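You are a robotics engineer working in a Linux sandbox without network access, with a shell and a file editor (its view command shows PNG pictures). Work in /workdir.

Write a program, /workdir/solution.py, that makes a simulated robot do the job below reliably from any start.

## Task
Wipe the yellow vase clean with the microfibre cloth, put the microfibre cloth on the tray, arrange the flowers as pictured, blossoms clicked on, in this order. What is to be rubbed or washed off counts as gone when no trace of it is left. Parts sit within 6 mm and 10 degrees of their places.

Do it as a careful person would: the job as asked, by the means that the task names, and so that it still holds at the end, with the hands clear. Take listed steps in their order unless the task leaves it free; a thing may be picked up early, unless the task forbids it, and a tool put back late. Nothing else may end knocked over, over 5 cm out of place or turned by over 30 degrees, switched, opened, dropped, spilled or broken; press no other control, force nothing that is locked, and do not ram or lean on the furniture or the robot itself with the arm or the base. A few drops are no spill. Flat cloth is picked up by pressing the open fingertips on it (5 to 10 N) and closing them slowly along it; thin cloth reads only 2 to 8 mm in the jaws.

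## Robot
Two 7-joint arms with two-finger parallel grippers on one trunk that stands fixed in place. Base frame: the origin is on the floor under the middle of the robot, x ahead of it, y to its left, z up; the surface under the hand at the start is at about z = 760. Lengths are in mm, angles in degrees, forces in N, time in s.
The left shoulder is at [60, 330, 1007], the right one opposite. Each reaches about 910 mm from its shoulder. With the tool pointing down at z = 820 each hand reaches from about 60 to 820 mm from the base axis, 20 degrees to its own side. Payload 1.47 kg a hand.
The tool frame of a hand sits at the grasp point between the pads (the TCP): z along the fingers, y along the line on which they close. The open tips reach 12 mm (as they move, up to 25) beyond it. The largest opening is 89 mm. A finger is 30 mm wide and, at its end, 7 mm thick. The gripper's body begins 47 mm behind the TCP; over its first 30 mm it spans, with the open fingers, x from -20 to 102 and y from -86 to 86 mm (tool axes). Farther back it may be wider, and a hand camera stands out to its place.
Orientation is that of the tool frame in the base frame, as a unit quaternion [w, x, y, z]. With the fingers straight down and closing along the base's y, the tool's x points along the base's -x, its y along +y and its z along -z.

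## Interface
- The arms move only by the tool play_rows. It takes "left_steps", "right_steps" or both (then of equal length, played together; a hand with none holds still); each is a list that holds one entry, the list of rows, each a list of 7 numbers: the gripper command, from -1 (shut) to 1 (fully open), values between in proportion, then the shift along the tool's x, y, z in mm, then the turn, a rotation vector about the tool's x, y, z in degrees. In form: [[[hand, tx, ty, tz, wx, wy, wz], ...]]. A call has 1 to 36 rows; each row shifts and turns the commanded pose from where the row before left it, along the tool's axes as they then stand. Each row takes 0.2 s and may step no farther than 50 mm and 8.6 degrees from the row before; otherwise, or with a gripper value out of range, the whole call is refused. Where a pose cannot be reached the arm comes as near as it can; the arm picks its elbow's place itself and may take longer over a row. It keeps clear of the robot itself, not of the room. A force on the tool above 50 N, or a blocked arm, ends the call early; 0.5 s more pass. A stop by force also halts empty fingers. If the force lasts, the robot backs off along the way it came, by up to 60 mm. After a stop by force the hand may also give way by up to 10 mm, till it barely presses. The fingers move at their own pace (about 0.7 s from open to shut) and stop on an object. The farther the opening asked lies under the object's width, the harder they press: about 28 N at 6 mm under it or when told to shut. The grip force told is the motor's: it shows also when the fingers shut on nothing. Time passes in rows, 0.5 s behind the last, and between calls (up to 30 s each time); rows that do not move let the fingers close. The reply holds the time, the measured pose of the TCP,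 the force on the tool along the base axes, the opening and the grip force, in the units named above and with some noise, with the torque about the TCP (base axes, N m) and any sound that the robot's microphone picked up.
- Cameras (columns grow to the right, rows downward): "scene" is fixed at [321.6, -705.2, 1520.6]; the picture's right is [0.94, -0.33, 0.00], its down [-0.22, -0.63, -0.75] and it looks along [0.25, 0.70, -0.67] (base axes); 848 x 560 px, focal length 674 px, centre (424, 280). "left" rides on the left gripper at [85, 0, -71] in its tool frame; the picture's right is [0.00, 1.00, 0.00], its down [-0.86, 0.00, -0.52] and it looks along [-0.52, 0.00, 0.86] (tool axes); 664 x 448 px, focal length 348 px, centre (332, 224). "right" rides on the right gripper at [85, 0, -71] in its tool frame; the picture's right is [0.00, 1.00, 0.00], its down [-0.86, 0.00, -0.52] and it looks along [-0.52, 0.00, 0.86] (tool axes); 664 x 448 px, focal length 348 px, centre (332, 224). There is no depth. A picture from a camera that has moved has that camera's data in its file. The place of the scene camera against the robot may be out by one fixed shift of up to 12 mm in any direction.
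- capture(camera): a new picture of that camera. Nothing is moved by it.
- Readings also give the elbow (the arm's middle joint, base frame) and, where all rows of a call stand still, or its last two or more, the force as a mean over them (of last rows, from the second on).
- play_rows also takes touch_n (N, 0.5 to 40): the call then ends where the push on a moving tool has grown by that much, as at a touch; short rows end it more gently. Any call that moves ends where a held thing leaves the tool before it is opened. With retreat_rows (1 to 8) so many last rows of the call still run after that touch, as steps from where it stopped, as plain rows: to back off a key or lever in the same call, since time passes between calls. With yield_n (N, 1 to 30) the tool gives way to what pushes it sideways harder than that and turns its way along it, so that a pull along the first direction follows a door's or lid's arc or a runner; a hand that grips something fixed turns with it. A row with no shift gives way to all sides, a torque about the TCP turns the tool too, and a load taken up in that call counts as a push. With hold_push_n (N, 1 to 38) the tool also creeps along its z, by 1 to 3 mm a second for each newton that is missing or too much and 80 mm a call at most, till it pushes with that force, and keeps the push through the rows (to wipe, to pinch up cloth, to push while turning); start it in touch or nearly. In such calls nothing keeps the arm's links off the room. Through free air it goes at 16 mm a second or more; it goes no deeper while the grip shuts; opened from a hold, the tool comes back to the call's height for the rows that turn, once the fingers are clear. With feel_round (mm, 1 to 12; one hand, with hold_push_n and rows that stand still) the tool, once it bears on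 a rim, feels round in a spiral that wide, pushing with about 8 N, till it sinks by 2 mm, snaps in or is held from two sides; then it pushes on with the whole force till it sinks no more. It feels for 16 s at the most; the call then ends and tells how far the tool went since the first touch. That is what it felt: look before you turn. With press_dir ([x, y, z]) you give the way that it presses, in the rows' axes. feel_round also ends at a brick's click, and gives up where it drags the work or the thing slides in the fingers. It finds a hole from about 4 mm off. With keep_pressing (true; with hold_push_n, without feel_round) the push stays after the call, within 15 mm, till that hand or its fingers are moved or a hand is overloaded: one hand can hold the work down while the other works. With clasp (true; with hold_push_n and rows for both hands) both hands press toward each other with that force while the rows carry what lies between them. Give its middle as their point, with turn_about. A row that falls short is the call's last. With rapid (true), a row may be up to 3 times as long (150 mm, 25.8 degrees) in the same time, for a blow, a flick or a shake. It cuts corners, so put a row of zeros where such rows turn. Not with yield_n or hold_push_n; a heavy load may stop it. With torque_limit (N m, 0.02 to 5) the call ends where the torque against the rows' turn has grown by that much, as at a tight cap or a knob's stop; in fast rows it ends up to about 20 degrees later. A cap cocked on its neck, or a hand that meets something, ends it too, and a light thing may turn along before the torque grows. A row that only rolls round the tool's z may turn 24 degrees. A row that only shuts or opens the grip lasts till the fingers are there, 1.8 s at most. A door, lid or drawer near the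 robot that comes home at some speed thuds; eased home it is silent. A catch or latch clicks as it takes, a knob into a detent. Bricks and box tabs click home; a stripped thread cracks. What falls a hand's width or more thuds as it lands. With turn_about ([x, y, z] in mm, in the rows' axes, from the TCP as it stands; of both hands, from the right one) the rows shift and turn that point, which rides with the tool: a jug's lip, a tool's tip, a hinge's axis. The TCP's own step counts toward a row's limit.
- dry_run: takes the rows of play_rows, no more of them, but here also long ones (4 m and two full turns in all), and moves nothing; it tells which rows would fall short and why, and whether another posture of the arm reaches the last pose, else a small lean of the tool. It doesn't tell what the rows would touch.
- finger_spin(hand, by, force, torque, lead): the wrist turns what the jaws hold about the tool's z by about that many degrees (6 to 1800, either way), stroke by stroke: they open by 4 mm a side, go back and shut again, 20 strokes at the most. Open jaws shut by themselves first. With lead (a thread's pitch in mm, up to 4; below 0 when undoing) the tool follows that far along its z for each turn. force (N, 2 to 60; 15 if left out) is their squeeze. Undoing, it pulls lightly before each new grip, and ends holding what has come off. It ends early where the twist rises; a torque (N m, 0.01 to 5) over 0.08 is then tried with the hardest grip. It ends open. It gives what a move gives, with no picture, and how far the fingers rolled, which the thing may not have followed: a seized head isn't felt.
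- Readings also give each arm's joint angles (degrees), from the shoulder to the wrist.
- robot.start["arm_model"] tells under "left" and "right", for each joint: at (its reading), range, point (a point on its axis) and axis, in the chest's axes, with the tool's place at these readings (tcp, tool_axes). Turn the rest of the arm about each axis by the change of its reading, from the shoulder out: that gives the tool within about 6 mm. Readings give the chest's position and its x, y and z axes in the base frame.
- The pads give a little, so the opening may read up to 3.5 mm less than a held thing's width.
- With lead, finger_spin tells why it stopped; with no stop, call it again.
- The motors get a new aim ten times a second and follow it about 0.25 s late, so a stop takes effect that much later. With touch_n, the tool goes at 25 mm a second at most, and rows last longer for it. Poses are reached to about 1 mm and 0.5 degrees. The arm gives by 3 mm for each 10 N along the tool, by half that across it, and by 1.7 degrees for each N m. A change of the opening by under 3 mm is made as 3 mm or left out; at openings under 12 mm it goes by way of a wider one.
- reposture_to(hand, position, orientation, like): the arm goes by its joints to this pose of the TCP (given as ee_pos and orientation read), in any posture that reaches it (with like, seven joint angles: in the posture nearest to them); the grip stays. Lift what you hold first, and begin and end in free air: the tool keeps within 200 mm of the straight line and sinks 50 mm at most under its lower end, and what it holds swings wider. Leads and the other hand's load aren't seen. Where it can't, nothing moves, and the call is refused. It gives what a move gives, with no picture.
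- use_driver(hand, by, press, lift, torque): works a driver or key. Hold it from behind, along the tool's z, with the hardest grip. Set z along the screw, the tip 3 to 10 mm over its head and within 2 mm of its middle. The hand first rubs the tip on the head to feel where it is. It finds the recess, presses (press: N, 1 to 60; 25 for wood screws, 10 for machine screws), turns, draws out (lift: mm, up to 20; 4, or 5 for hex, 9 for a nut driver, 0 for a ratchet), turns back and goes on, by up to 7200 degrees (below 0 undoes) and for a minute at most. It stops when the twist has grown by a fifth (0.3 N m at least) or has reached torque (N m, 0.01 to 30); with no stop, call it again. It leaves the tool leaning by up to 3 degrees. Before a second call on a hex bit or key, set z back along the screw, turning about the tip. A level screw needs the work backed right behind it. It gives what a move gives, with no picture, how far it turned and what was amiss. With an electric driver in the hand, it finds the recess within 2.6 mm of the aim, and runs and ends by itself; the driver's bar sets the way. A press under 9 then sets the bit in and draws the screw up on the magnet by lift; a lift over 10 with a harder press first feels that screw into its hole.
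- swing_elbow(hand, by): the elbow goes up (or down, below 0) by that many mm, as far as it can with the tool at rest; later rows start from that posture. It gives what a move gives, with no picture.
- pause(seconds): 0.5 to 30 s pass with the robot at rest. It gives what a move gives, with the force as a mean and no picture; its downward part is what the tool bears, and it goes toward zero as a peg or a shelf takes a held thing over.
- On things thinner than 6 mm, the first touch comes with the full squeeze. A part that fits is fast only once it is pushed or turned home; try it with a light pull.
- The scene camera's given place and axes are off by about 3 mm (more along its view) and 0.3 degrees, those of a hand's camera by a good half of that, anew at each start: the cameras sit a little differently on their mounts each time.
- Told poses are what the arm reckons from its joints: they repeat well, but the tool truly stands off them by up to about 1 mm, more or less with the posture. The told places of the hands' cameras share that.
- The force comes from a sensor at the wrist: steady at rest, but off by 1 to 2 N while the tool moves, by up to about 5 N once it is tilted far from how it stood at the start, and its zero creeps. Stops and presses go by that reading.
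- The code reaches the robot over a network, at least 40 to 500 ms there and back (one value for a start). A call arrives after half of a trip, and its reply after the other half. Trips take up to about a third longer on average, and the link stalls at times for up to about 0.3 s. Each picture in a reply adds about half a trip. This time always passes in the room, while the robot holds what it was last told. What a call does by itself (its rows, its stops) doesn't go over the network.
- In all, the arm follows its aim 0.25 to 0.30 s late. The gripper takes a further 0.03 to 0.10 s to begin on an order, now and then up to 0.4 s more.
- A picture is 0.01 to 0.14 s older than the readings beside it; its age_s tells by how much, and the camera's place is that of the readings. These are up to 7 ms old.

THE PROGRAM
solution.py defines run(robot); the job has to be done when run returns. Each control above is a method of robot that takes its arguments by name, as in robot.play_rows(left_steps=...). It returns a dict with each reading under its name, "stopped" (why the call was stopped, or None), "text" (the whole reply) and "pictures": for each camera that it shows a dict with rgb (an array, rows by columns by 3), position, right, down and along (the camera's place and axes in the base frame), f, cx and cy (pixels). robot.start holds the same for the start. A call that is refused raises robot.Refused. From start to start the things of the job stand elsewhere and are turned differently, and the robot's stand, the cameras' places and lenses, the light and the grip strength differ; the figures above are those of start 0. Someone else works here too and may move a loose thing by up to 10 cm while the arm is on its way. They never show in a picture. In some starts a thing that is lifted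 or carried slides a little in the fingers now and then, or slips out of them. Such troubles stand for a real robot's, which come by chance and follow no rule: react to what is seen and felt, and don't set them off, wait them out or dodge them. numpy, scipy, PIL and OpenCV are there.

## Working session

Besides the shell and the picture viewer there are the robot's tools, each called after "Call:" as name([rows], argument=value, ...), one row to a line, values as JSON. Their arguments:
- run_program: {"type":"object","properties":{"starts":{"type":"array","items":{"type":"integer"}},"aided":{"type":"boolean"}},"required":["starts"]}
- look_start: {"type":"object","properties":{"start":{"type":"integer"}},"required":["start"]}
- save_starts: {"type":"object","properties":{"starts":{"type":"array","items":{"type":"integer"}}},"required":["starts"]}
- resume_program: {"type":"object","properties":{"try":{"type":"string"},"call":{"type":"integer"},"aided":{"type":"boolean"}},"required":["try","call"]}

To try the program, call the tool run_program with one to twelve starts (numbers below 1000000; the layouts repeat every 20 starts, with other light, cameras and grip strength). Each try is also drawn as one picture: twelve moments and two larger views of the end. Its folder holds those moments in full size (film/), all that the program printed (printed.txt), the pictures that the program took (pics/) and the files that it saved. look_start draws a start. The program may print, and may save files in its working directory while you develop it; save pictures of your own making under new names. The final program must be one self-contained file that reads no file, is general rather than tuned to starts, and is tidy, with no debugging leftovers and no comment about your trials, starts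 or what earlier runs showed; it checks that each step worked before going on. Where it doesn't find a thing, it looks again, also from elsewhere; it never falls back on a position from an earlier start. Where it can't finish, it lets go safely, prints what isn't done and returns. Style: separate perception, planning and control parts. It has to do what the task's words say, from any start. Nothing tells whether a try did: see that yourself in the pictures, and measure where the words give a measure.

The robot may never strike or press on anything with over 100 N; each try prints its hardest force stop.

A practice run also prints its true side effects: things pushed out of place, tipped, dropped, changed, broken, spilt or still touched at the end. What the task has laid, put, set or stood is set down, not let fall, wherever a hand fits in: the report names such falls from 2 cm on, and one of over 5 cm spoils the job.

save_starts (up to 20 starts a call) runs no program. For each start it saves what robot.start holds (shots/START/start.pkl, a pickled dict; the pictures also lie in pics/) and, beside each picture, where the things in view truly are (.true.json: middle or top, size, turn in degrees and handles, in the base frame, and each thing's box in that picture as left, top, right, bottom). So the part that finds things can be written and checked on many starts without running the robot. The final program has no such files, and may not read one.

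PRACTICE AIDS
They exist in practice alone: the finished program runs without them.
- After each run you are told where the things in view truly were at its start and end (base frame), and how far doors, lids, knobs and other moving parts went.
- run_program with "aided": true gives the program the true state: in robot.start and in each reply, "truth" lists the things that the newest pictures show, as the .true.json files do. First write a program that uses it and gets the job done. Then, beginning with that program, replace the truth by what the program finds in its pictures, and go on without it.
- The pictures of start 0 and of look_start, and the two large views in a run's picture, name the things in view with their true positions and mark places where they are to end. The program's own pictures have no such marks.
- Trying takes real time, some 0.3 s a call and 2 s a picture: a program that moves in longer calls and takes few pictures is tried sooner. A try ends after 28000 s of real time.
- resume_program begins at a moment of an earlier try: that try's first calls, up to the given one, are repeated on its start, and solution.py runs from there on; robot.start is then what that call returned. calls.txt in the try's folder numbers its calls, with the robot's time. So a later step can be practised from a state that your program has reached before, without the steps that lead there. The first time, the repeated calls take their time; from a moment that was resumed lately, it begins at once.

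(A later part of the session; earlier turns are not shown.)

View /workdir/v/m.png

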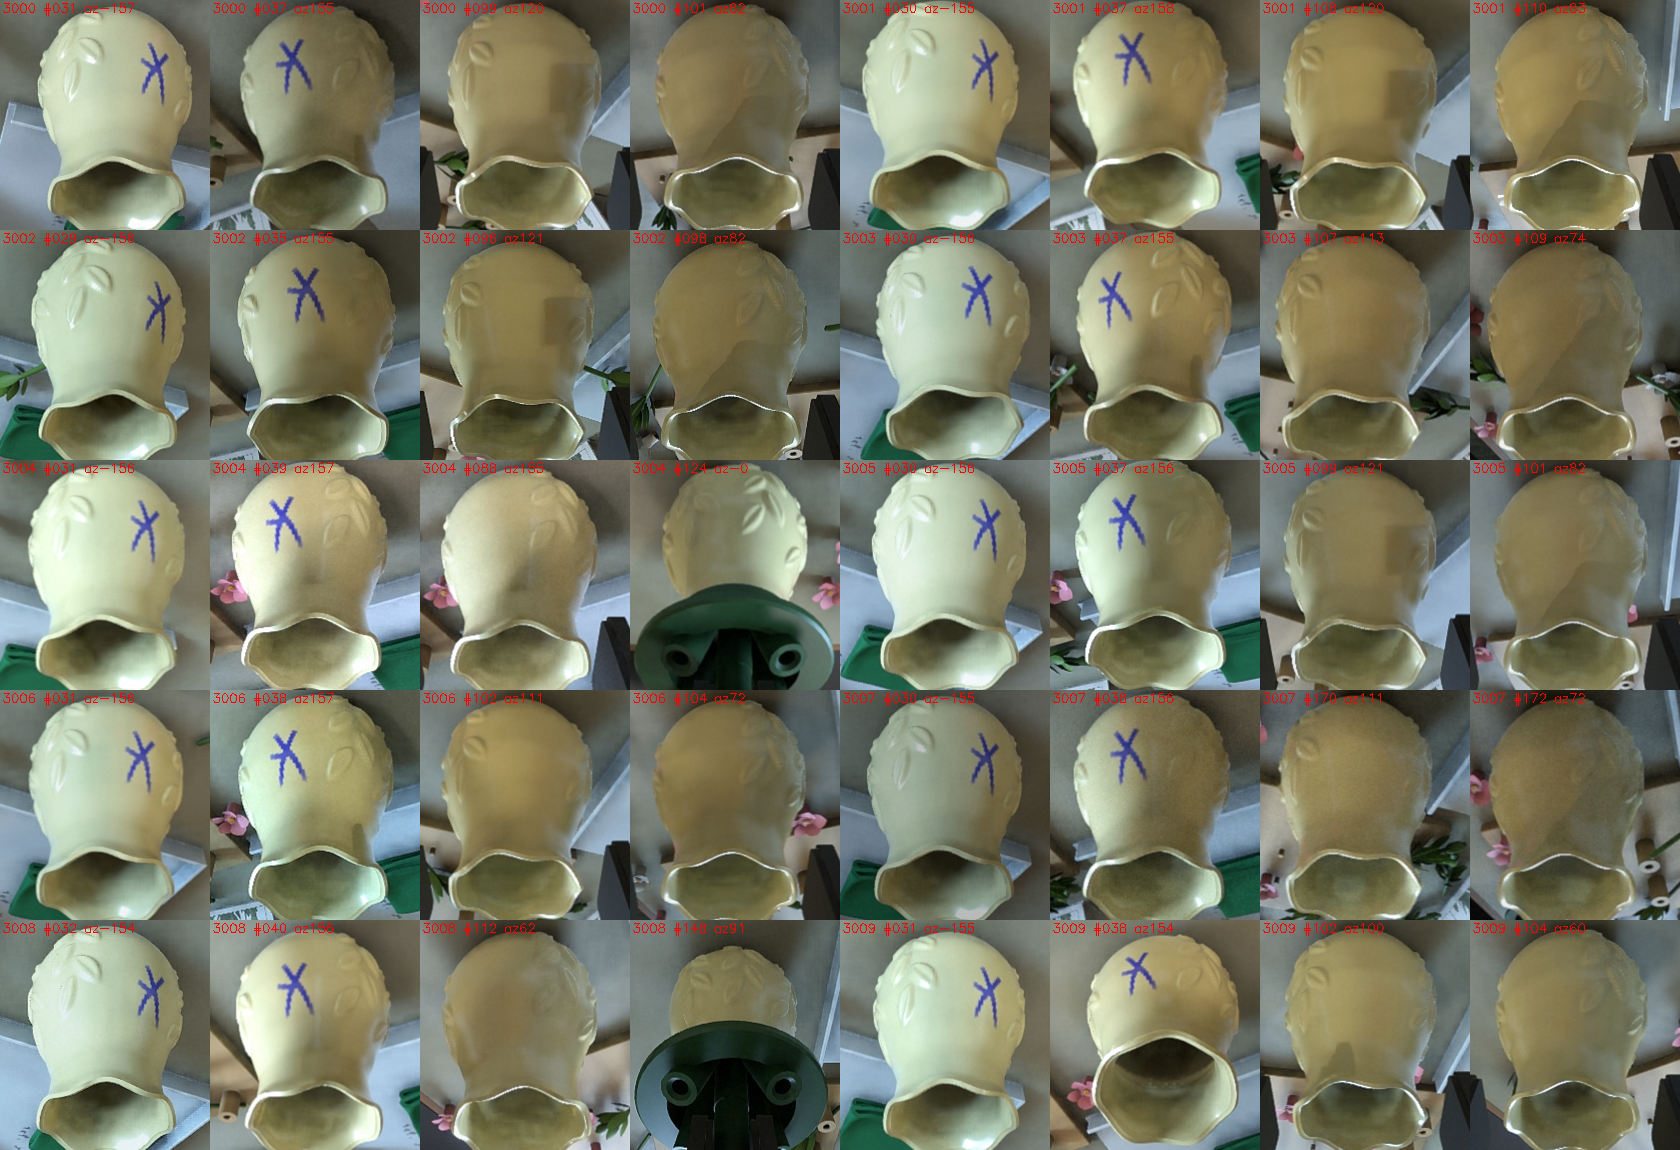

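```bash
cd /workdir; python - <<'E'
import glob,cv2,numpy as np
tiles=[]
for s in range(3000,3010):
    fs=sorted(glob.glob(f'runs/030_start{s}/pics/*.png'),key=lambda f:int(f.split('/')[-1].split('_')[0]))
    for f in (fs[-2],fs[-1]):
        im=cv2.resize(cv2.imread(f),(415,280),interpolation=cv2.INTER_AREA); cv2.putText(im,str(s),(2,16),0,0.6,(0,0,255),2); tiles.append(im)
cv2.imwrite('v/m.png',np.vstack([np.hstack(tiles[i:i+4]) for i in range(0,20,4)]))
E
grep -n "def on_tray" -A8 src/c_see.py; grep -n "CLOTH_RADIUS\b.*=\|TRAY_HALF.*=" src/b_shapes.py
```

```text
467:    def on_tray(self, points, margin):
468-        return (np.abs(carry(inverse(self.tray), points))[..., :2] < TRAY_SIZE[:2] / 2 - margin).all(-1)
469-
470-    def peril(self, points):
471-        """How near a thing that falls from the points would come to bouncing off the table, from 0 to 2."""
472-        return np.clip(1 - (self.inside(points) - (points[..., 2] - TABLE_Z) / 2) / 80, 0, 2)
473-
474-    def height(self, points, margin=0.0):
475-        """The height of the surface under the points, with the stand and the tray grown by a margin."""
37:CLOTH_HEIGHT, CLOTH_RADIUS = 45.0, 62.0
```

View /workdir/v/m.png

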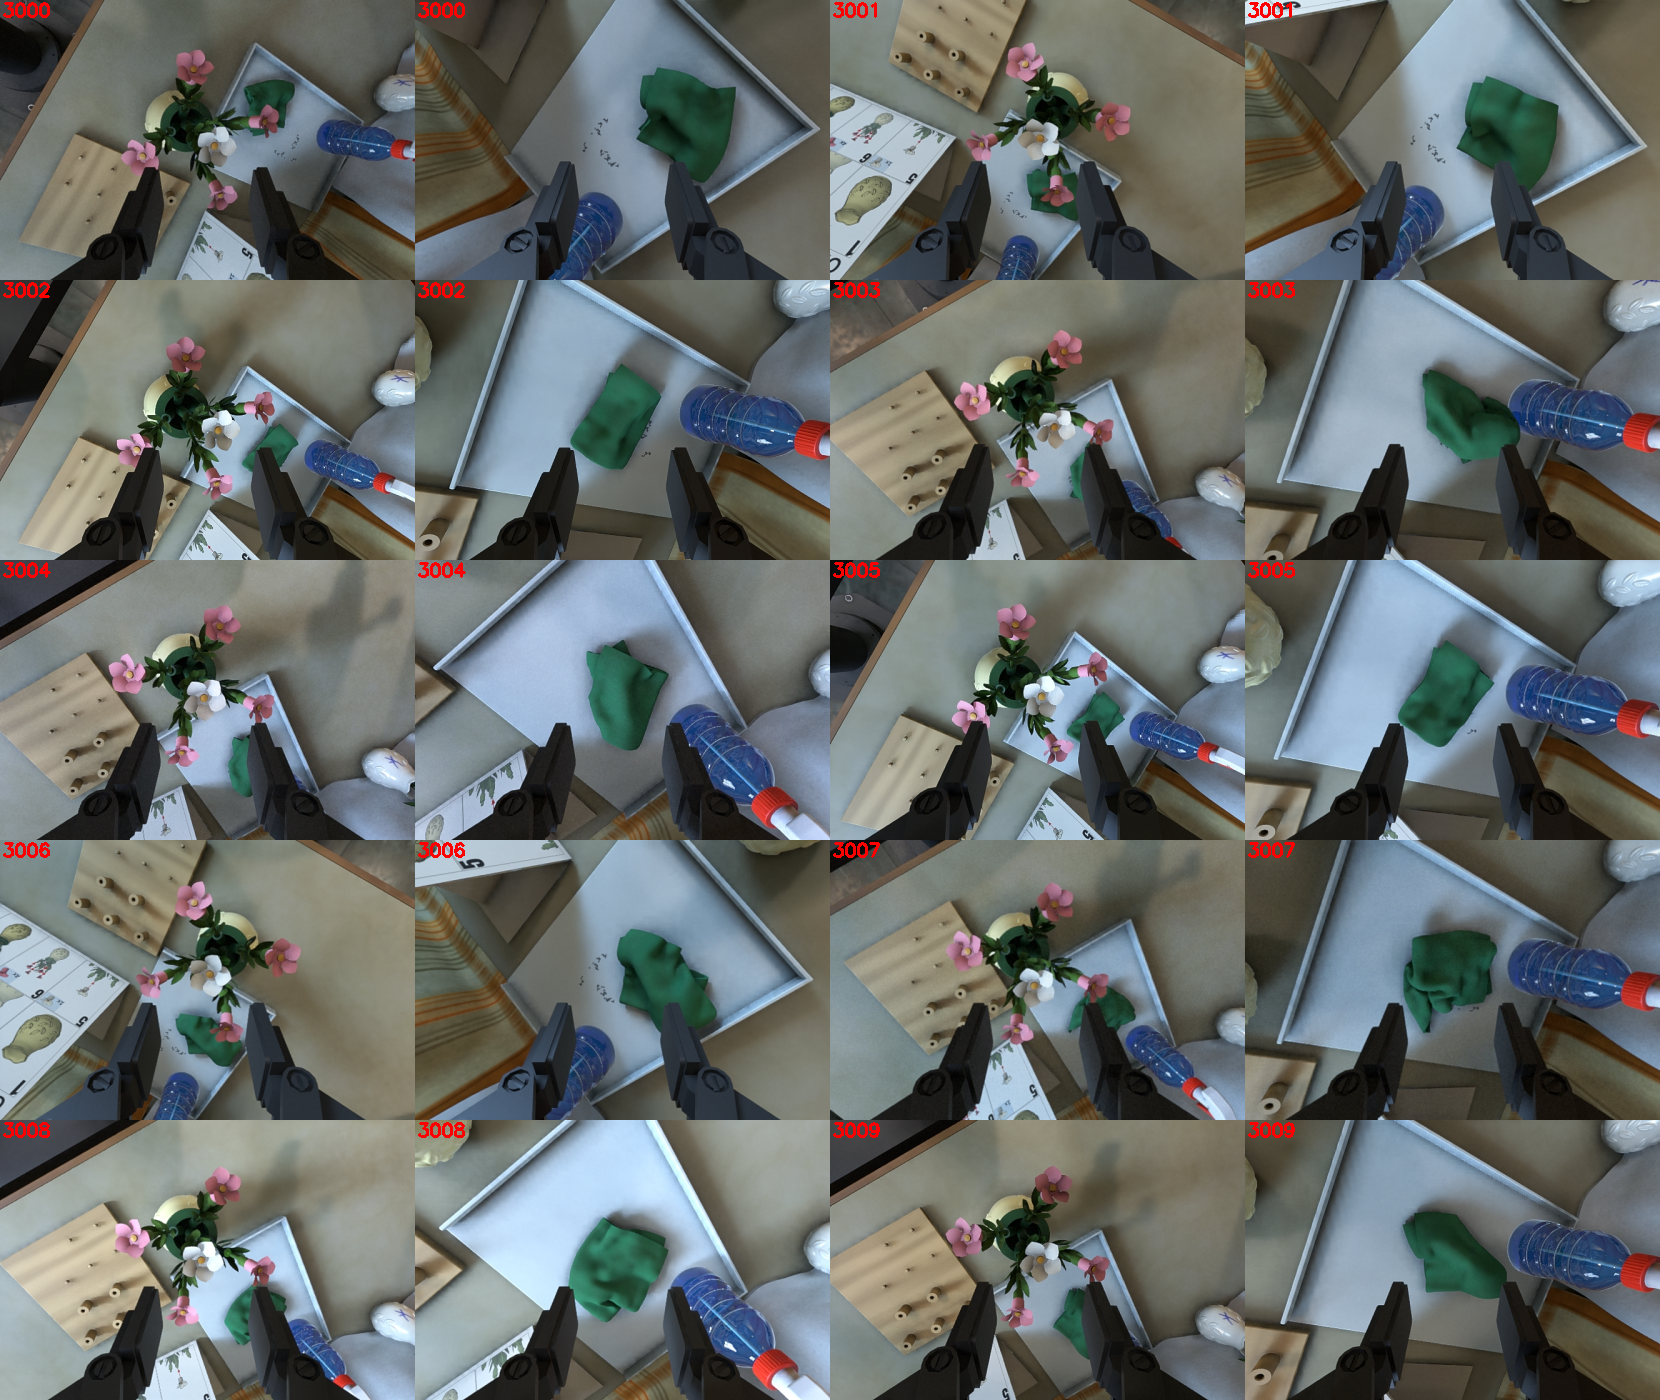

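Call:
run_program(starts=[3010,3011,3012,3013,3014,3015,3016,3017,3018,3019])

```text
start 3010: the program ran to its end; ended at 1122 s after 748 calls; force stops 0; side effects: none; picture: runs/031_start3010/film.png
truly, at the start (base frame, mm): microfibre cloth middle [728.0, 199.0, 775.0], its own corners [[672.0, 262.0, 768.0], [669.0, 253.0, 774.0], [661.0, 251.0, 780.0], [677.0, 262.0, 785.0]], 28% lying open; yellow vase middle [502.0, 141.0, 832.0], turned -87.0 degrees; tray top [764.0, 165.0, 765.0], turned -90.0 degrees; stem holder middle [405.0, -250.0, 788.0], turned 29.0 degrees; sprig middle [328.0, 17.0, 772.0], turned -11.0 degrees; sprig middle [590.0, -127.0, 780.0], turned -119.0 degrees; sprig middle [586.0, -181.0, 785.0], turned 80.0 degrees; sprig middle [558.0, 45.0, 777.0], turned -178.0 degrees; sprig middle [300.0, -133.0, 773.0], turned 171.0 degrees; white blossom middle [399.0, 116.0, 771.0], turned 70.0 degrees; pink blossom middle [453.0, -71.0, 783.0], turned -152.0 degrees; pink blossom middle [341.0, -187.0, 771.0], turned 143.0 degrees; pink blossom middle [528.0, -224.0, 771.0], turned 7.0 degrees; pink blossom middle [619.0, -16.0, 771.0], turned 8.0 degrees; flower stand middle [490.0, -90.0, 780.0], turned -90.0 degrees
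truly, at the end (base frame, mm): microfibre cloth middle [701.0, 223.0, 782.0], its own corners [[679.0, 260.0, 768.0], [667.0, 152.0, 768.0], [653.0, 140.0, 768.0], [646.0, 151.0, 774.0]], 25% lying open; yellow vase middle [502.0, 133.0, 832.0], turned -90.0 degrees; tray top [764.0, 165.0, 765.0], turned -90.0 degrees; stem holder middle [504.0, 132.0, 910.0], turned 43.0 degrees; sprig middle [506.0, 132.0, 967.0], turned -32.0 degrees; sprig middle [477.0, 160.0, 942.0], turned -135.0 degrees; sprig middle [530.0, 104.0, 942.0], turned -13.0 degrees; sprig middle [476.0, 107.0, 943.0], turned 151.0 degrees; sprig middle [531.0, 159.0, 942.0], turned 145.0 degrees; white blossom middle [509.0, 135.0, 1029.0], turned 83.0 degrees; pink blossom middle [549.0, 173.0, 1001.0], turned -116.0 degrees; pink blossom middle [460.0, 88.0, 1000.0], turned -65.0 degrees; pink blossom middle [463.0, 178.0, 1000.0], turned 29.0 degrees; pink blossom middle [547.0, 87.0, 1000.0], turned 42.0 degrees
truly, parts that move: nozzle turns from 0 (shut) to 90 (open) degrees: 0 at the start, 0 to 0 on the way, 0 at the end; trigger turns from 0 (shut) to 22 (open) degrees: -0 at the start, -0 to -0 on the way, -0 at the end
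Done.

start 3011: the program ran to its end; ended at 1137 s after 788 calls; force stops 0; side effects: none; picture: runs/031_start3011/film.png
truly, at the start (base frame, mm): microfibre cloth middle [762.0, 284.0, 775.0], its own corners [[708.0, 349.0, 768.0], [705.0, 339.0, 774.0], [697.0, 338.0, 780.0], [714.0, 349.0, 785.0]], 27% lying open; yellow vase middle [538.0, 211.0, 832.0], turned -94.0 degrees; tray top [797.0, 249.0, 765.0], turned -92.0 degrees; stem holder middle [396.0, -150.0, 794.0], turned 73.0 degrees; sprig middle [437.0, 81.0, 776.0], turned 143.0 degrees; sprig middle [585.0, -99.0, 784.0], turned 142.0 degrees; sprig middle [632.0, -10.0, 796.0], turned 114.0 degrees; sprig middle [637.0, 91.0, 777.0], turned 112.0 degrees; sprig middle [707.0, 1.0, 772.0], turned -137.0 degrees; white blossom middle [382.0, -25.0, 771.0], turned 178.0 degrees; pink blossom middle [499.0, 66.0, 783.0], turned 12.0 degrees; pink blossom middle [530.0, -186.0, 771.0], turned -17.0 degrees; pink blossom middle [531.0, -127.0, 783.0], turned -169.0 degrees; pink blossom middle [581.0, -32.0, 783.0], turned -108.0 degrees; flower stand middle [540.0, -40.0, 780.0], turned -90.0 degrees
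truly, at the end (base frame, mm): microfibre cloth middle [786.0, 244.0, 783.0], its own corners [[856.0, 268.0, 771.0], [823.0, 245.0, 780.0], [832.0, 268.0, 775.0], [850.0, 272.0, 797.0]], 20% lying open; yellow vase middle [543.0, 204.0, 832.0], turned -87.0 degrees; tray top [797.0, 249.0, 765.0], turned -92.0 degrees; stem holder middle [544.0, 205.0, 910.0], turned 129.0 degrees; sprig middle [568.0, 175.0, 942.0], turned -88.0 degrees; sprig middle [545.0, 206.0, 967.0], turned 55.0 degrees; sprig middle [575.0, 229.0, 942.0], turned 3.0 degrees; sprig middle [515.0, 183.0, 943.0], turned 108.0 degrees; sprig middle [521.0, 234.0, 943.0], turned -47.0 degrees; white blossom middle [542.0, 204.0, 1029.0], turned -148.0 degrees; pink blossom middle [584.0, 155.0, 999.0], turned -82.0 degrees; pink blossom middle [506.0, 253.0, 1000.0], turned -2.0 degrees; pink blossom middle [592.0, 243.0, 1001.0], turned -116.0 degrees; pink blossom middle [497.0, 167.0, 1000.0], turned -7.0 degrees
truly, parts that move: nozzle turns from 0 (shut) to 90 (open) degrees: 0 at the start, 0 to 0 on the way, 0 at the end
Trouble: the left hand shut to 0.0 mm on the white blossom's petals.
Done.

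start 3012: the program ran to its end; ended at 1070 s after 779 calls; force stops 0; side effects: none; picture: runs/031_start3012/film.png
truly, at the start (base frame, mm): microfibre cloth middle [778.0, 49.0, 775.0], its own corners [[722.0, 112.0, 768.0], [719.0, 103.0, 774.0], [711.0, 101.0, 780.0], [727.0, 112.0, 785.0]], 28% lying open; yellow vase middle [554.0, 5.0, 832.0], turned -86.0 degrees; tray top [814.0, 15.0, 765.0], turned -90.0 degrees; stem holder middle [476.0, -411.0, 788.0], turned -157.0 degrees; sprig middle [532.0, -386.0, 775.0], turned 48.0 degrees; sprig middle [651.0, -222.0, 785.0], turned -138.0 degrees; sprig middle [717.0, -370.0, 773.0], turned -172.0 degrees; sprig middle [567.0, -305.0, 785.0], turned -83.0 degrees; sprig middle [390.0, -111.0, 773.0], turned -29.0 degrees; white blossom middle [384.0, -232.0, 771.0], turned -138.0 degrees; pink blossom middle [457.0, -280.0, 783.0], turned 135.0 degrees; pink blossom middle [422.0, -15.0, 771.0], turned 6.0 degrees; pink blossom middle [597.0, -252.0, 783.0], turned 154.0 degrees; pink blossom middle [355.0, -142.0, 771.0], turned -18.0 degrees; flower stand middle [540.0, -240.0, 780.0], turned -90.0 degrees
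truly, at the end (base frame, mm): microfibre cloth middle [739.0, 68.0, 785.0], its own corners [[675.0, 100.0, 768.0], [674.0, 90.0, 780.0], [666.0, 84.0, 788.0], [676.0, 101.0, 790.0]], 19% lying open; yellow vase middle [552.0, -3.0, 832.0], turned -90.0 degrees; tray top [814.0, 15.0, 765.0], turned -90.0 degrees; stem holder middle [552.0, -1.0, 910.0], turned -140.0 degrees; sprig middle [581.0, 22.0, 943.0], turned -71.0 degrees; sprig middle [522.0, -26.0, 942.0], turned -133.0 degrees; sprig middle [551.0, -1.0, 967.0], turned 179.0 degrees; sprig middle [575.0, -30.0, 943.0], turned 164.0 degrees; sprig middle [528.0, 26.0, 943.0], turned -72.0 degrees; white blossom middle [550.0, -2.0, 1029.0], turned -150.0 degrees; pink blossom middle [512.0, 48.0, 999.0], turned 109.0 degrees; pink blossom middle [602.0, 37.0, 1000.0], turned -36.0 degrees; pink blossom middle [591.0, -51.0, 1000.0], turned -117.0 degrees; pink blossom middle [505.0, -42.0, 1000.0], turned -47.0 degrees
truly, parts that move: nozzle turns from 0 (shut) to 90 (open) degrees: 0 at the start, 0 to 0 on the way, 0 at the end
Trouble: the pink blossom does not find its seat.
Done.

start 3013: the program ran to its end; ended at 1092 s after 776 calls; force stops 0; side effects: none; picture: runs/031_start3013/film.png
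truly, at the start (base frame, mm): microfibre cloth middle [717.0, 183.0, 775.0], its own corners [[667.0, 251.0, 768.0], [664.0, 242.0, 774.0], [655.0, 241.0, 780.0], [672.0, 251.0, 785.0]], 27% lying open; yellow vase middle [475.0, 91.0, 832.0], turned -93.0 degrees; tray top [751.0, 147.0, 765.0], turned -95.0 degrees; stem holder middle [433.0, -273.0, 795.0], turned -148.0 degrees; sprig middle [316.0, -156.0, 773.0], turned 17.0 degrees; sprig middle [580.0, -116.0, 783.0], turned 54.0 degrees; sprig middle [626.0, -91.0, 779.0], turned 97.0 degrees; sprig middle [291.0, -87.0, 770.0], turned 65.0 degrees; sprig middle [439.0, -15.0, 773.0], turned 146.0 degrees; white blossom middle [381.0, 76.0, 771.0], turned 75.0 degrees; pink blossom middle [310.0, -221.0, 771.0], turned 127.0 degrees; pink blossom middle [380.0, -173.0, 783.0], turned -95.0 degrees; pink blossom middle [520.0, -223.0, 783.0], turned -162.0 degrees; pink blossom middle [502.0, -25.0, 771.0], turned -2.0 degrees; flower stand middle [487.0, -147.0, 780.0], turned -90.0 degrees
truly, at the end (base frame, mm): microfibre cloth middle [725.0, 166.0, 784.0], its own corners [[748.0, 218.0, 768.0], [739.0, 207.0, 768.0], [726.0, 204.0, 768.0], [685.0, 224.0, 773.0]], 20% lying open; yellow vase middle [475.0, 87.0, 832.0], turned -88.0 degrees; stem holder middle [474.0, 87.0, 910.0], turned -135.0 degrees; sprig middle [500.0, 113.0, 943.0], turned -78.0 degrees; sprig middle [502.0, 61.0, 942.0], turned 36.0 degrees; sprig middle [448.0, 114.0, 943.0], turned 24.0 degrees; sprig middle [476.0, 87.0, 967.0], turned 49.0 degrees; sprig middle [447.0, 61.0, 942.0], turned 157.0 degrees; white blossom middle [479.0, 88.0, 1029.0], turned 73.0 degrees; pink blossom middle [428.0, 132.0, 999.0],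 turned 163.0 degrees; pink blossom middle [518.0, 130.0, 1000.0], turned -68.0 degrees; pink blossom middle [517.0, 43.0, 1000.0], turned -142.0 degrees; pink blossom middle [431.0, 44.0, 1001.0], turned 88.0 degrees
truly, parts that move: nozzle turns from 0 (shut) to 90 (open) degrees: 0 at the start, 0 to 0 on the way, 0 at the end
Done.

start 3014: the program ran to its end; ended at 1164 s after 789 calls; force stops 0; side effects: none; picture: runs/031_start3014/film.png
truly, at the start (base frame, mm): microfibre cloth middle [660.0, 183.0, 775.0], its own corners [[601.0, 245.0, 768.0], [599.0, 235.0, 774.0], [591.0, 233.0, 780.0], [607.0, 245.0, 785.0]], 27% lying open; yellow vase middle [430.0, 84.0, 832.0], turned -104.0 degrees; tray top [697.0, 152.0, 765.0], turned -88.0 degrees; stem holder middle [279.0, -215.0, 788.0], turned 100.0 degrees; sprig middle [342.0, -7.0, 771.0], turned 99.0 degrees; sprig middle [529.0, -174.0, 785.0], turned 66.0 degrees; sprig middle [540.0, -331.0, 771.0], turned 6.0 degrees; sprig middle [472.0, -168.0, 831.0], turned -12.0 degrees; sprig middle [434.0, -302.0, 771.0], turned -38.0 degrees; white blossom middle [315.0, 79.0, 771.0], turned -114.0 degrees; pink blossom middle [300.0, -102.0, 771.0], turned 80.0 degrees; pink blossom middle [369.0, -98.0, 783.0], turned 28.0 degrees; pink blossom middle [471.0, -20.0, 771.0], turned 99.0 degrees; pink blossom middle [276.0, 2.0, 771.0], turned -86.0 degrees; flower stand middle [440.0, -140.0, 780.0], turned -90.0 degrees
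truly, at the end (base frame, mm): microfibre cloth middle [678.0, 137.0, 786.0], its own corners [[728.0, 114.0, 769.0], [673.0, 221.0, 768.0], [684.0, 230.0, 771.0], [707.0, 217.0, 768.0]], 22% lying open; yellow vase middle [429.0, 79.0, 832.0], turned -87.0 degrees; stem holder middle [431.0, 79.0, 910.0], turned 140.0 degrees; sprig middle [405.0, 51.0, 942.0], turned -173.0 degrees; sprig middle [461.0, 56.0, 942.0], turned 71.0 degrees; sprig middle [403.0, 103.0, 943.0], turned 3.0 degrees; sprig middle [431.0, 80.0, 967.0], turned 8.0 degrees; sprig middle [454.0, 108.0, 943.0], turned -154.0 degrees; white blossom middle [427.0, 81.0, 1029.0], turned -108.0 degrees; pink blossom middle [470.0, 128.0, 1000.0], turned 137.0 degrees; pink blossom middle [384.0, 120.0, 1000.0], turned 63.0 degrees; pink blossom middle [388.0, 32.0, 1000.0], turned -124.0 degrees; pink blossom middle [478.0, 39.0, 1000.0], turned -166.0 degrees
truly, parts that move: nozzle turns from 0 (shut) to 90 (open) degrees: 0 at the start, 0 to 0 on the way, 0 at the end
Trouble: the left fingers meet something on their way.
Trouble: the sprig does not find its seat.
Done.

start 3015: the program ran to its end; ended at 1285 s after 688 calls; force stops 0; side effects: none; picture: runs/031_start3015/film.png
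truly, at the start (base frame, mm): microfibre cloth middle [628.0, 49.0, 775.0], its own corners [[572.0, 112.0, 768.0], [569.0, 103.0, 774.0], [561.0, 101.0, 780.0], [577.0, 113.0, 785.0]], 28% lying open; yellow vase middle [383.0, -27.0, 832.0], turned -79.0 degrees; tray top [664.0, 15.0, 765.0], turned -90.0 degrees; stem holder middle [211.0, -315.0, 788.0], turned 157.0 degrees; sprig middle [292.0, -310.0, 785.0], turned 5.0 degrees; sprig middle [565.0, -358.0, 771.0], turned 101.0 degrees; sprig middle [503.0, -345.0, 776.0], turned 155.0 degrees; sprig middle [408.0, -169.0, 781.0], turned 30.0 degrees; sprig middle [310.0, -247.0, 785.0], turned 3.0 degrees; white blossom middle [254.0, -44.0, 771.0], turned -175.0 degrees; pink blossom middle [539.0, -155.0, 771.0], turned 77.0 degrees; pink blossom middle [209.0, -130.0, 771.0], turned 157.0 degrees; pink blossom middle [207.0, -201.0, 771.0], turned -159.0 degrees; pink blossom middle [342.0, -413.0, 771.0], turned -160.0 degrees; flower stand middle [377.0, -259.0, 780.0], turned -89.0 degrees; spray head middle [777.0, 76.0, 890.0], turned -178.0 degrees
truly, at the end (base frame, mm): microfibre cloth middle [653.0, 3.0, 784.0], its own corners [[719.0, -24.0, 769.0], [671.0, 85.0, 768.0], [668.0, 93.0, 770.0], [687.0, 80.0, 777.0]], 24% lying open; yellow vase middle [382.0, -33.0, 832.0], turned -89.0 degrees; stem holder middle [384.0, -33.0, 910.0], turned 137.0 degrees; sprig middle [384.0, -33.0, 967.0], turned 61.0 degrees; sprig middle [411.0, -60.0, 942.0], turned -86.0 degrees; sprig middle [356.0, -7.0, 942.0], turned 104.0 degrees; sprig middle [359.0, -61.0, 943.0], turned 45.0 degrees; sprig middle [409.0, -5.0, 942.0], turned 114.0 degrees; white blossom middle [381.0, -34.0, 1029.0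], turned -169.0 degrees; pink blossom middle [338.0, 10.0, 1000.0], turned 72.0 degrees; pink blossom middle [425.0, 12.0, 1000.0], turned 175.0 degrees; pink blossom middle [340.0, -80.0, 999.0], turned -155.0 degrees; pink blossom middle [428.0, -78.0, 1000.0], turned -111.0 degrees
truly, parts that move: nozzle turns from 0 (shut) to 90 (open) degrees: 0 at the start, 0 to 0 on the way, 0 at the end
Done.

start 3016: the program ran to its end; ended at 1858 s after 1179 calls; force stops 0; side effects: none; picture: runs/031_start3016/film.png
truly, at the start (base frame, mm): microfibre cloth middle [660.0, 216.0, 775.0], its own corners [[600.0, 276.0, 768.0], [598.0, 266.0, 774.0], [590.0, 264.0, 780.0], [606.0, 277.0, 785.0]], 27% lying open; yellow vase middle [433.0, 135.0, 832.0], turned -83.0 degrees; tray top [697.0, 184.0, 765.0], turned -87.0 degrees; stem holder middle [290.0, -218.0, 788.0], turned 73.0 degrees; sprig middle [528.0, -19.0, 831.0], turned -90.0 degrees; sprig middle [528.0, -89.0, 831.0], turned -90.0 degrees; sprig middle [595.0, -89.0, 773.0], turned -142.0 degrees; sprig middle [477.0, -36.0, 785.0], turned 89.0 degrees; sprig middle [447.0, -289.0, 773.0], turned 26.0 degrees; white blossom middle [461.0, -179.0, 783.0], turned 77.0 degrees; pink blossom middle [406.0, 39.0, 771.0], turned -73.0 degrees; pink blossom middle [286.0, 15.0, 771.0], turned -65.0 degrees; pink blossom middle [331.0, 78.0, 771.0], turned -105.0 degrees; pink blossom middle [268.0, -76.0, 771.0], turned 3.0 degrees; flower stand middle [440.0, -90.0, 780.0], turned -90.0 degrees; oleander posy leaflet middle [744.0, -199.0, 893.0], turned -90.0 degrees
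truly, at the end (base frame, mm): microfibre cloth middle [674.0, 190.0, 782.0], its own corners [[681.0, 249.0, 768.0], [661.0, 238.0, 768.0], [655.0, 240.0, 768.0], [627.0, 254.0, 778.0]], 21% lying open; yellow vase middle [432.0, 117.0, 832.0], turned -89.0 degrees; stem holder middle [431.0, 117.0, 910.0], turned 149.0 degrees; sprig middle [399.0, 135.0, 943.0], turned -27.0 degrees; sprig middle [464.0, 98.0, 942.0], turned 47.0 degrees; sprig middle [429.0, 116.0, 967.0], turned -108.0 degrees; sprig middle [412.0, 83.0, 942.0], turned -39.0 degrees; sprig middle [451.0, 149.0, 942.0], turned -10.0 degrees; white blossom middle [430.0, 116.0, 1029.0], turned -12.0 degrees; pink blossom middle [400.0, 58.0, 772.0], turned -83.0 degrees; pink blossom middle [464.0, 169.0, 1000.0], turned -44.0 degrees; pink blossom middle [377.0, 147.0, 1000.0], turned -75.0 degrees; pink blossom middle [486.0, 85.0, 999.0], turned 12.0 degrees
truly, parts that move: nozzle turns from 0 (shut) to 90 (open) degrees: 0 at the start, 0 to 0 on the way, 0 at the end
Trouble: the left hand does not arrive.
Trouble: the sprig does not find its seat.
Trouble: the sprig does not find its seat.
Trouble: the sprig does not find its seat.
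Trouble: the left hand does not arrive.
Trouble: the sprig is not where it was seen.
Trouble: the left fingers meet something on their way.
Trouble: the left fingers meet something on their way.
Trouble: the white blossom is not where it was seen.
Trouble: no pink blossom is seen within reach.
Trouble: no pink blossom is seen within reach.
Trouble: no pink blossom is seen within reach.
Trouble: no pink blossom is seen within reach.
Trouble: no pink blossom is seen within reach.
Trouble: no pink blossom is seen within reach.
Trouble: no pink blossom is seen within reach.
Trouble: no pink blossom is seen within reach.
Trouble: no pink blossom is seen within reach.
Trouble: no pink blossom is seen within reach.
Trouble: no pink blossom is seen within reach.
Trouble: no pink blossom is seen within reach.
Trouble: no pink blossom is seen within reach.
Not done: mounting a pink blossom.

start 3017: the program ran to its end; ended at 1227 s after 810 calls; force stops 0; side effects: none; picture: runs/031_start3017/film.png
truly, at the start (base frame, mm): microfibre cloth middle [628.0, 99.0, 775.0], its own corners [[572.0, 162.0, 768.0], [569.0, 153.0, 774.0], [561.0, 151.0, 780.0], [577.0, 163.0, 785.0]], 28% lying open; yellow vase middle [382.0, 59.0, 832.0], turned -94.0 degrees; tray top [664.0, 65.0, 765.0], turned -90.0 degrees; stem holder middle [255.0, -46.0, 788.0], turned -142.0 degrees; sprig middle [394.0, -287.0, 785.0], turned 59.0 degrees; sprig middle [584.0, -308.0, 772.0], turned 15.0 degrees; sprig middle [578.0, -166.0, 773.0], turned 34.0 degrees; sprig middle [278.0, -260.0, 782.0], turned 149.0 degrees; sprig middle [339.0, -235.0, 785.0], turned 177.0 degrees; white blossom middle [218.0, -136.0, 771.0], turned 113.0 degrees; pink blossom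 middle [440.0, -46.0, 771.0], turned -15.0 degrees; pink blossom middle [428.0, -359.0, 771.0], turned -172.0 degrees; pink blossom middle [359.0, -60.0, 771.0], turned -173.0 degrees; pink blossom middle [369.0, -343.0, 771.0], turned -169.0 degrees; flower stand middle [390.0, -190.0, 780.0], turned -90.0 degrees; oleander posy leaflet middle [705.0, -310.0, 893.0], turned -90.0 degrees
truly, at the end (base frame, mm): microfibre cloth middle [659.0, 42.0, 786.0], its own corners [[667.0, 29.0, 768.0], [640.0, 114.0, 768.0], [676.0, 134.0, 768.0], [694.0, 122.0, 770.0]], 23% lying open; yellow vase middle [377.0, 58.0, 832.0], turned -91.0 degrees; tray top [664.0, 65.0, 765.0], turned -90.0 degrees; stem holder middle [377.0, 60.0, 910.0], turned 132.0 degrees; sprig middle [406.0, 87.0, 942.0], turned 85.0 degrees; sprig middle [348.0, 36.0, 942.0], turned 152.0 degrees; sprig middle [378.0, 63.0, 967.0], turned 76.0 degrees; sprig middle [351.0, 88.0, 942.0], turned -126.0 degrees; sprig middle [403.0, 31.0, 942.0], turned -43.0 degrees; white blossom middle [375.0, 66.0, 1029.0], turned 143.0 degrees; pink blossom middle [425.0, 102.0, 999.0], turned -2.0 degrees; pink blossom middle [335.0, 106.0, 1000.0], turned -143.0 degrees; pink blossom middle [330.0, 17.0, 999.0], turned -163.0 degrees; pink blossom middle [420.0, 13.0, 999.0], turned -70.0 degrees
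truly, parts that move: nozzle turns from 0 (shut) to 90 (open) degrees: 0 at the start, 0 to 0 on the way, 0 at the end; trigger turns from 0 (shut) to 22 (open) degrees: -0 at the start, -0 to -0 on the way, -0 at the end
Trouble: the sprig has slipped out of the right hand.
Trouble: the right hand shut to 0.0 mm on the pink blossom's petals.
Done.

start 3018: the program ran to its end; ended at 1116 s after 796 calls; force stops 0; side effects: none; picture: runs/031_start3018/film.png
truly, at the start (base frame, mm): microfibre cloth middle [678.0, 99.0, 775.0], its own corners [[622.0, 162.0, 768.0], [619.0, 153.0, 774.0], [611.0, 151.0, 780.0], [627.0, 163.0, 785.0]], 28% lying open; yellow vase middle [436.0, 50.0, 832.0], turned -91.0 degrees; tray top [714.0, 65.0, 765.0], turned -90.0 degrees; stem holder middle [406.0, -271.0, 800.0], turned 66.0 degrees; sprig middle [621.0, -132.0, 773.0], turned 95.0 degrees; sprig middle [535.0, -218.0, 781.0], turned -66.0 degrees; sprig middle [510.0, -299.0, 780.0], turned -146.0 degrees; sprig middle [267.0, -219.0, 772.0], turned 160.0 degrees; sprig middle [285.0, -61.0, 773.0], turned 15.0 degrees; white blossom middle [278.0, -307.0, 771.0], turned -176.0 degrees; pink blossom middle [353.0, -104.0, 783.0], turned 74.0 degrees; pink blossom middle [471.0, -66.0, 771.0], turned 124.0 degrees; pink blossom middle [261.0, -163.0, 771.0], turned -174.0 degrees; pink blossom middle [401.0, -359.0, 771.0], turned 167.0 degrees; flower stand middle [440.0, -190.0, 780.0], turned -90.0 degrees
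truly, at the end (base frame, mm): microfibre cloth middle [714.0, 46.0, 781.0], its own corners [[784.0, 26.0, 769.0], [726.0, 128.0, 768.0], [728.0, 136.0, 771.0], [742.0, 122.0, 779.0]], 27% lying open; yellow vase middle [441.0, 51.0, 832.0], turned -90.0 degrees; stem holder middle [442.0, 52.0, 910.0], turned 44.0 degrees; sprig middle [414.0, 27.0, 942.0], turned 165.0 degrees; sprig middle [416.0, 79.0, 942.0], turned -124.0 degrees; sprig middle [468.0, 78.0, 943.0], turned -132.0 degrees; sprig middle [468.0, 23.0, 942.0], turned -72.0 degrees; sprig middle [442.0, 50.0, 967.0], turned 174.0 degrees; white blossom middle [442.0, 47.0, 1029.0], turned -158.0 degrees; pink blossom middle [486.0, 97.0, 1000.0], turned 118.0 degrees; pink blossom middle [395.0, 9.0, 1000.0], turned -158.0 degrees; pink blossom middle [399.0, 98.0, 1000.0], turned -167.0 degrees; pink blossom middle [484.0, 5.0, 1000.0], turned -113.0 degrees
truly, parts that move: nozzle turns from 0 (shut) to 90 (open) degrees: 0 at the start, 0 to 0 on the way, 0 at the end
Done.

start 3019: the program ran to its end; ended at 1263 s after 731 calls; force stops 0; side effects: none; picture: runs/031_start3019/film.png
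truly, at the start (base frame, mm): microfibre cloth middle [660.0, 268.0, 775.0], its own corners [[601.0, 329.0, 768.0], [599.0, 319.0, 774.0], [591.0, 317.0, 780.0], [606.0, 330.0, 785.0]], 27% lying open; yellow vase middle [427.0, 226.0, 832.0], turned -103.0 degrees; tray top [697.0, 237.0, 765.0], turned -87.0 degrees; stem holder middle [392.0, -117.0, 800.0], turned 171.0 degrees; sprig middle [328.0, -10.0, 784.0], turned -110.0 degrees; sprig middle [608.0, 10.0, 772.0], turned -49.0 degrees; sprig middle [574.0, -171.0, 771.0], turned 145.0 degrees; sprig middle [283.0, 80.0, 772.0], turned -177.0 degrees; sprig middle [375.0, -238.0, 773.0], turned -33.0 degrees; white blossom middle [432.0, 44.0, 783.0], turned 160.0 degrees; pink blossom middle [279.0, -168.0, 771.0], turned -65.0 degrees; pink blossom middle [405.0, -22.0, 783.0], turned -90.0 degrees; pink blossom middle [496.0, 40.0, 783.0], turned 123.0 degrees; pink blossom middle [281.0, -113.0, 771.0], turned -82.0 degrees; flower stand middle [440.0, -40.0, 780.0], turned -90.0 degrees; oleander posy leaflet middle [754.0, -157.0, 893.0], turned -94.0 degrees
truly, at the end (base frame, mm): yellow vase middle [428.0, 213.0, 832.0], turned -89.0 degrees; stem holder middle [428.0, 215.0, 910.0], turned -133.0 degrees; sprig middle [402.0, 186.0, 942.0], turned -64.0 degrees; sprig middle [401.0, 240.0, 943.0], turned -39.0 degrees; sprig middle [426.0, 218.0, 967.0], turned 131.0 degrees; sprig middle [456.0, 190.0, 943.0], turned 74.0 degrees; sprig middle [454.0, 243.0, 942.0], turned 116.0 degrees; white blossom middle [423.0, 218.0, 1029.0], turned -168.0 degrees; pink blossom middle [475.0, 172.0, 999.0], turned -26.0 degrees; pink blossom middle [473.0, 259.0, 1000.0], turned -36.0 degrees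; pink blossom middle [385.0, 171.0, 1000.0], turned 109.0 degrees; pink blossom middle [384.0, 257.0, 1000.0], turned -6.0 degrees
truly, parts that move: nozzle turns from 0 (shut) to 90 (open) degrees: 0 at the start, 0 to 0 on the way, 0 at the end
Trouble: the sprig has slipped out of the right hand.
Trouble: the sprig has slipped out of the right hand.
Done.
```

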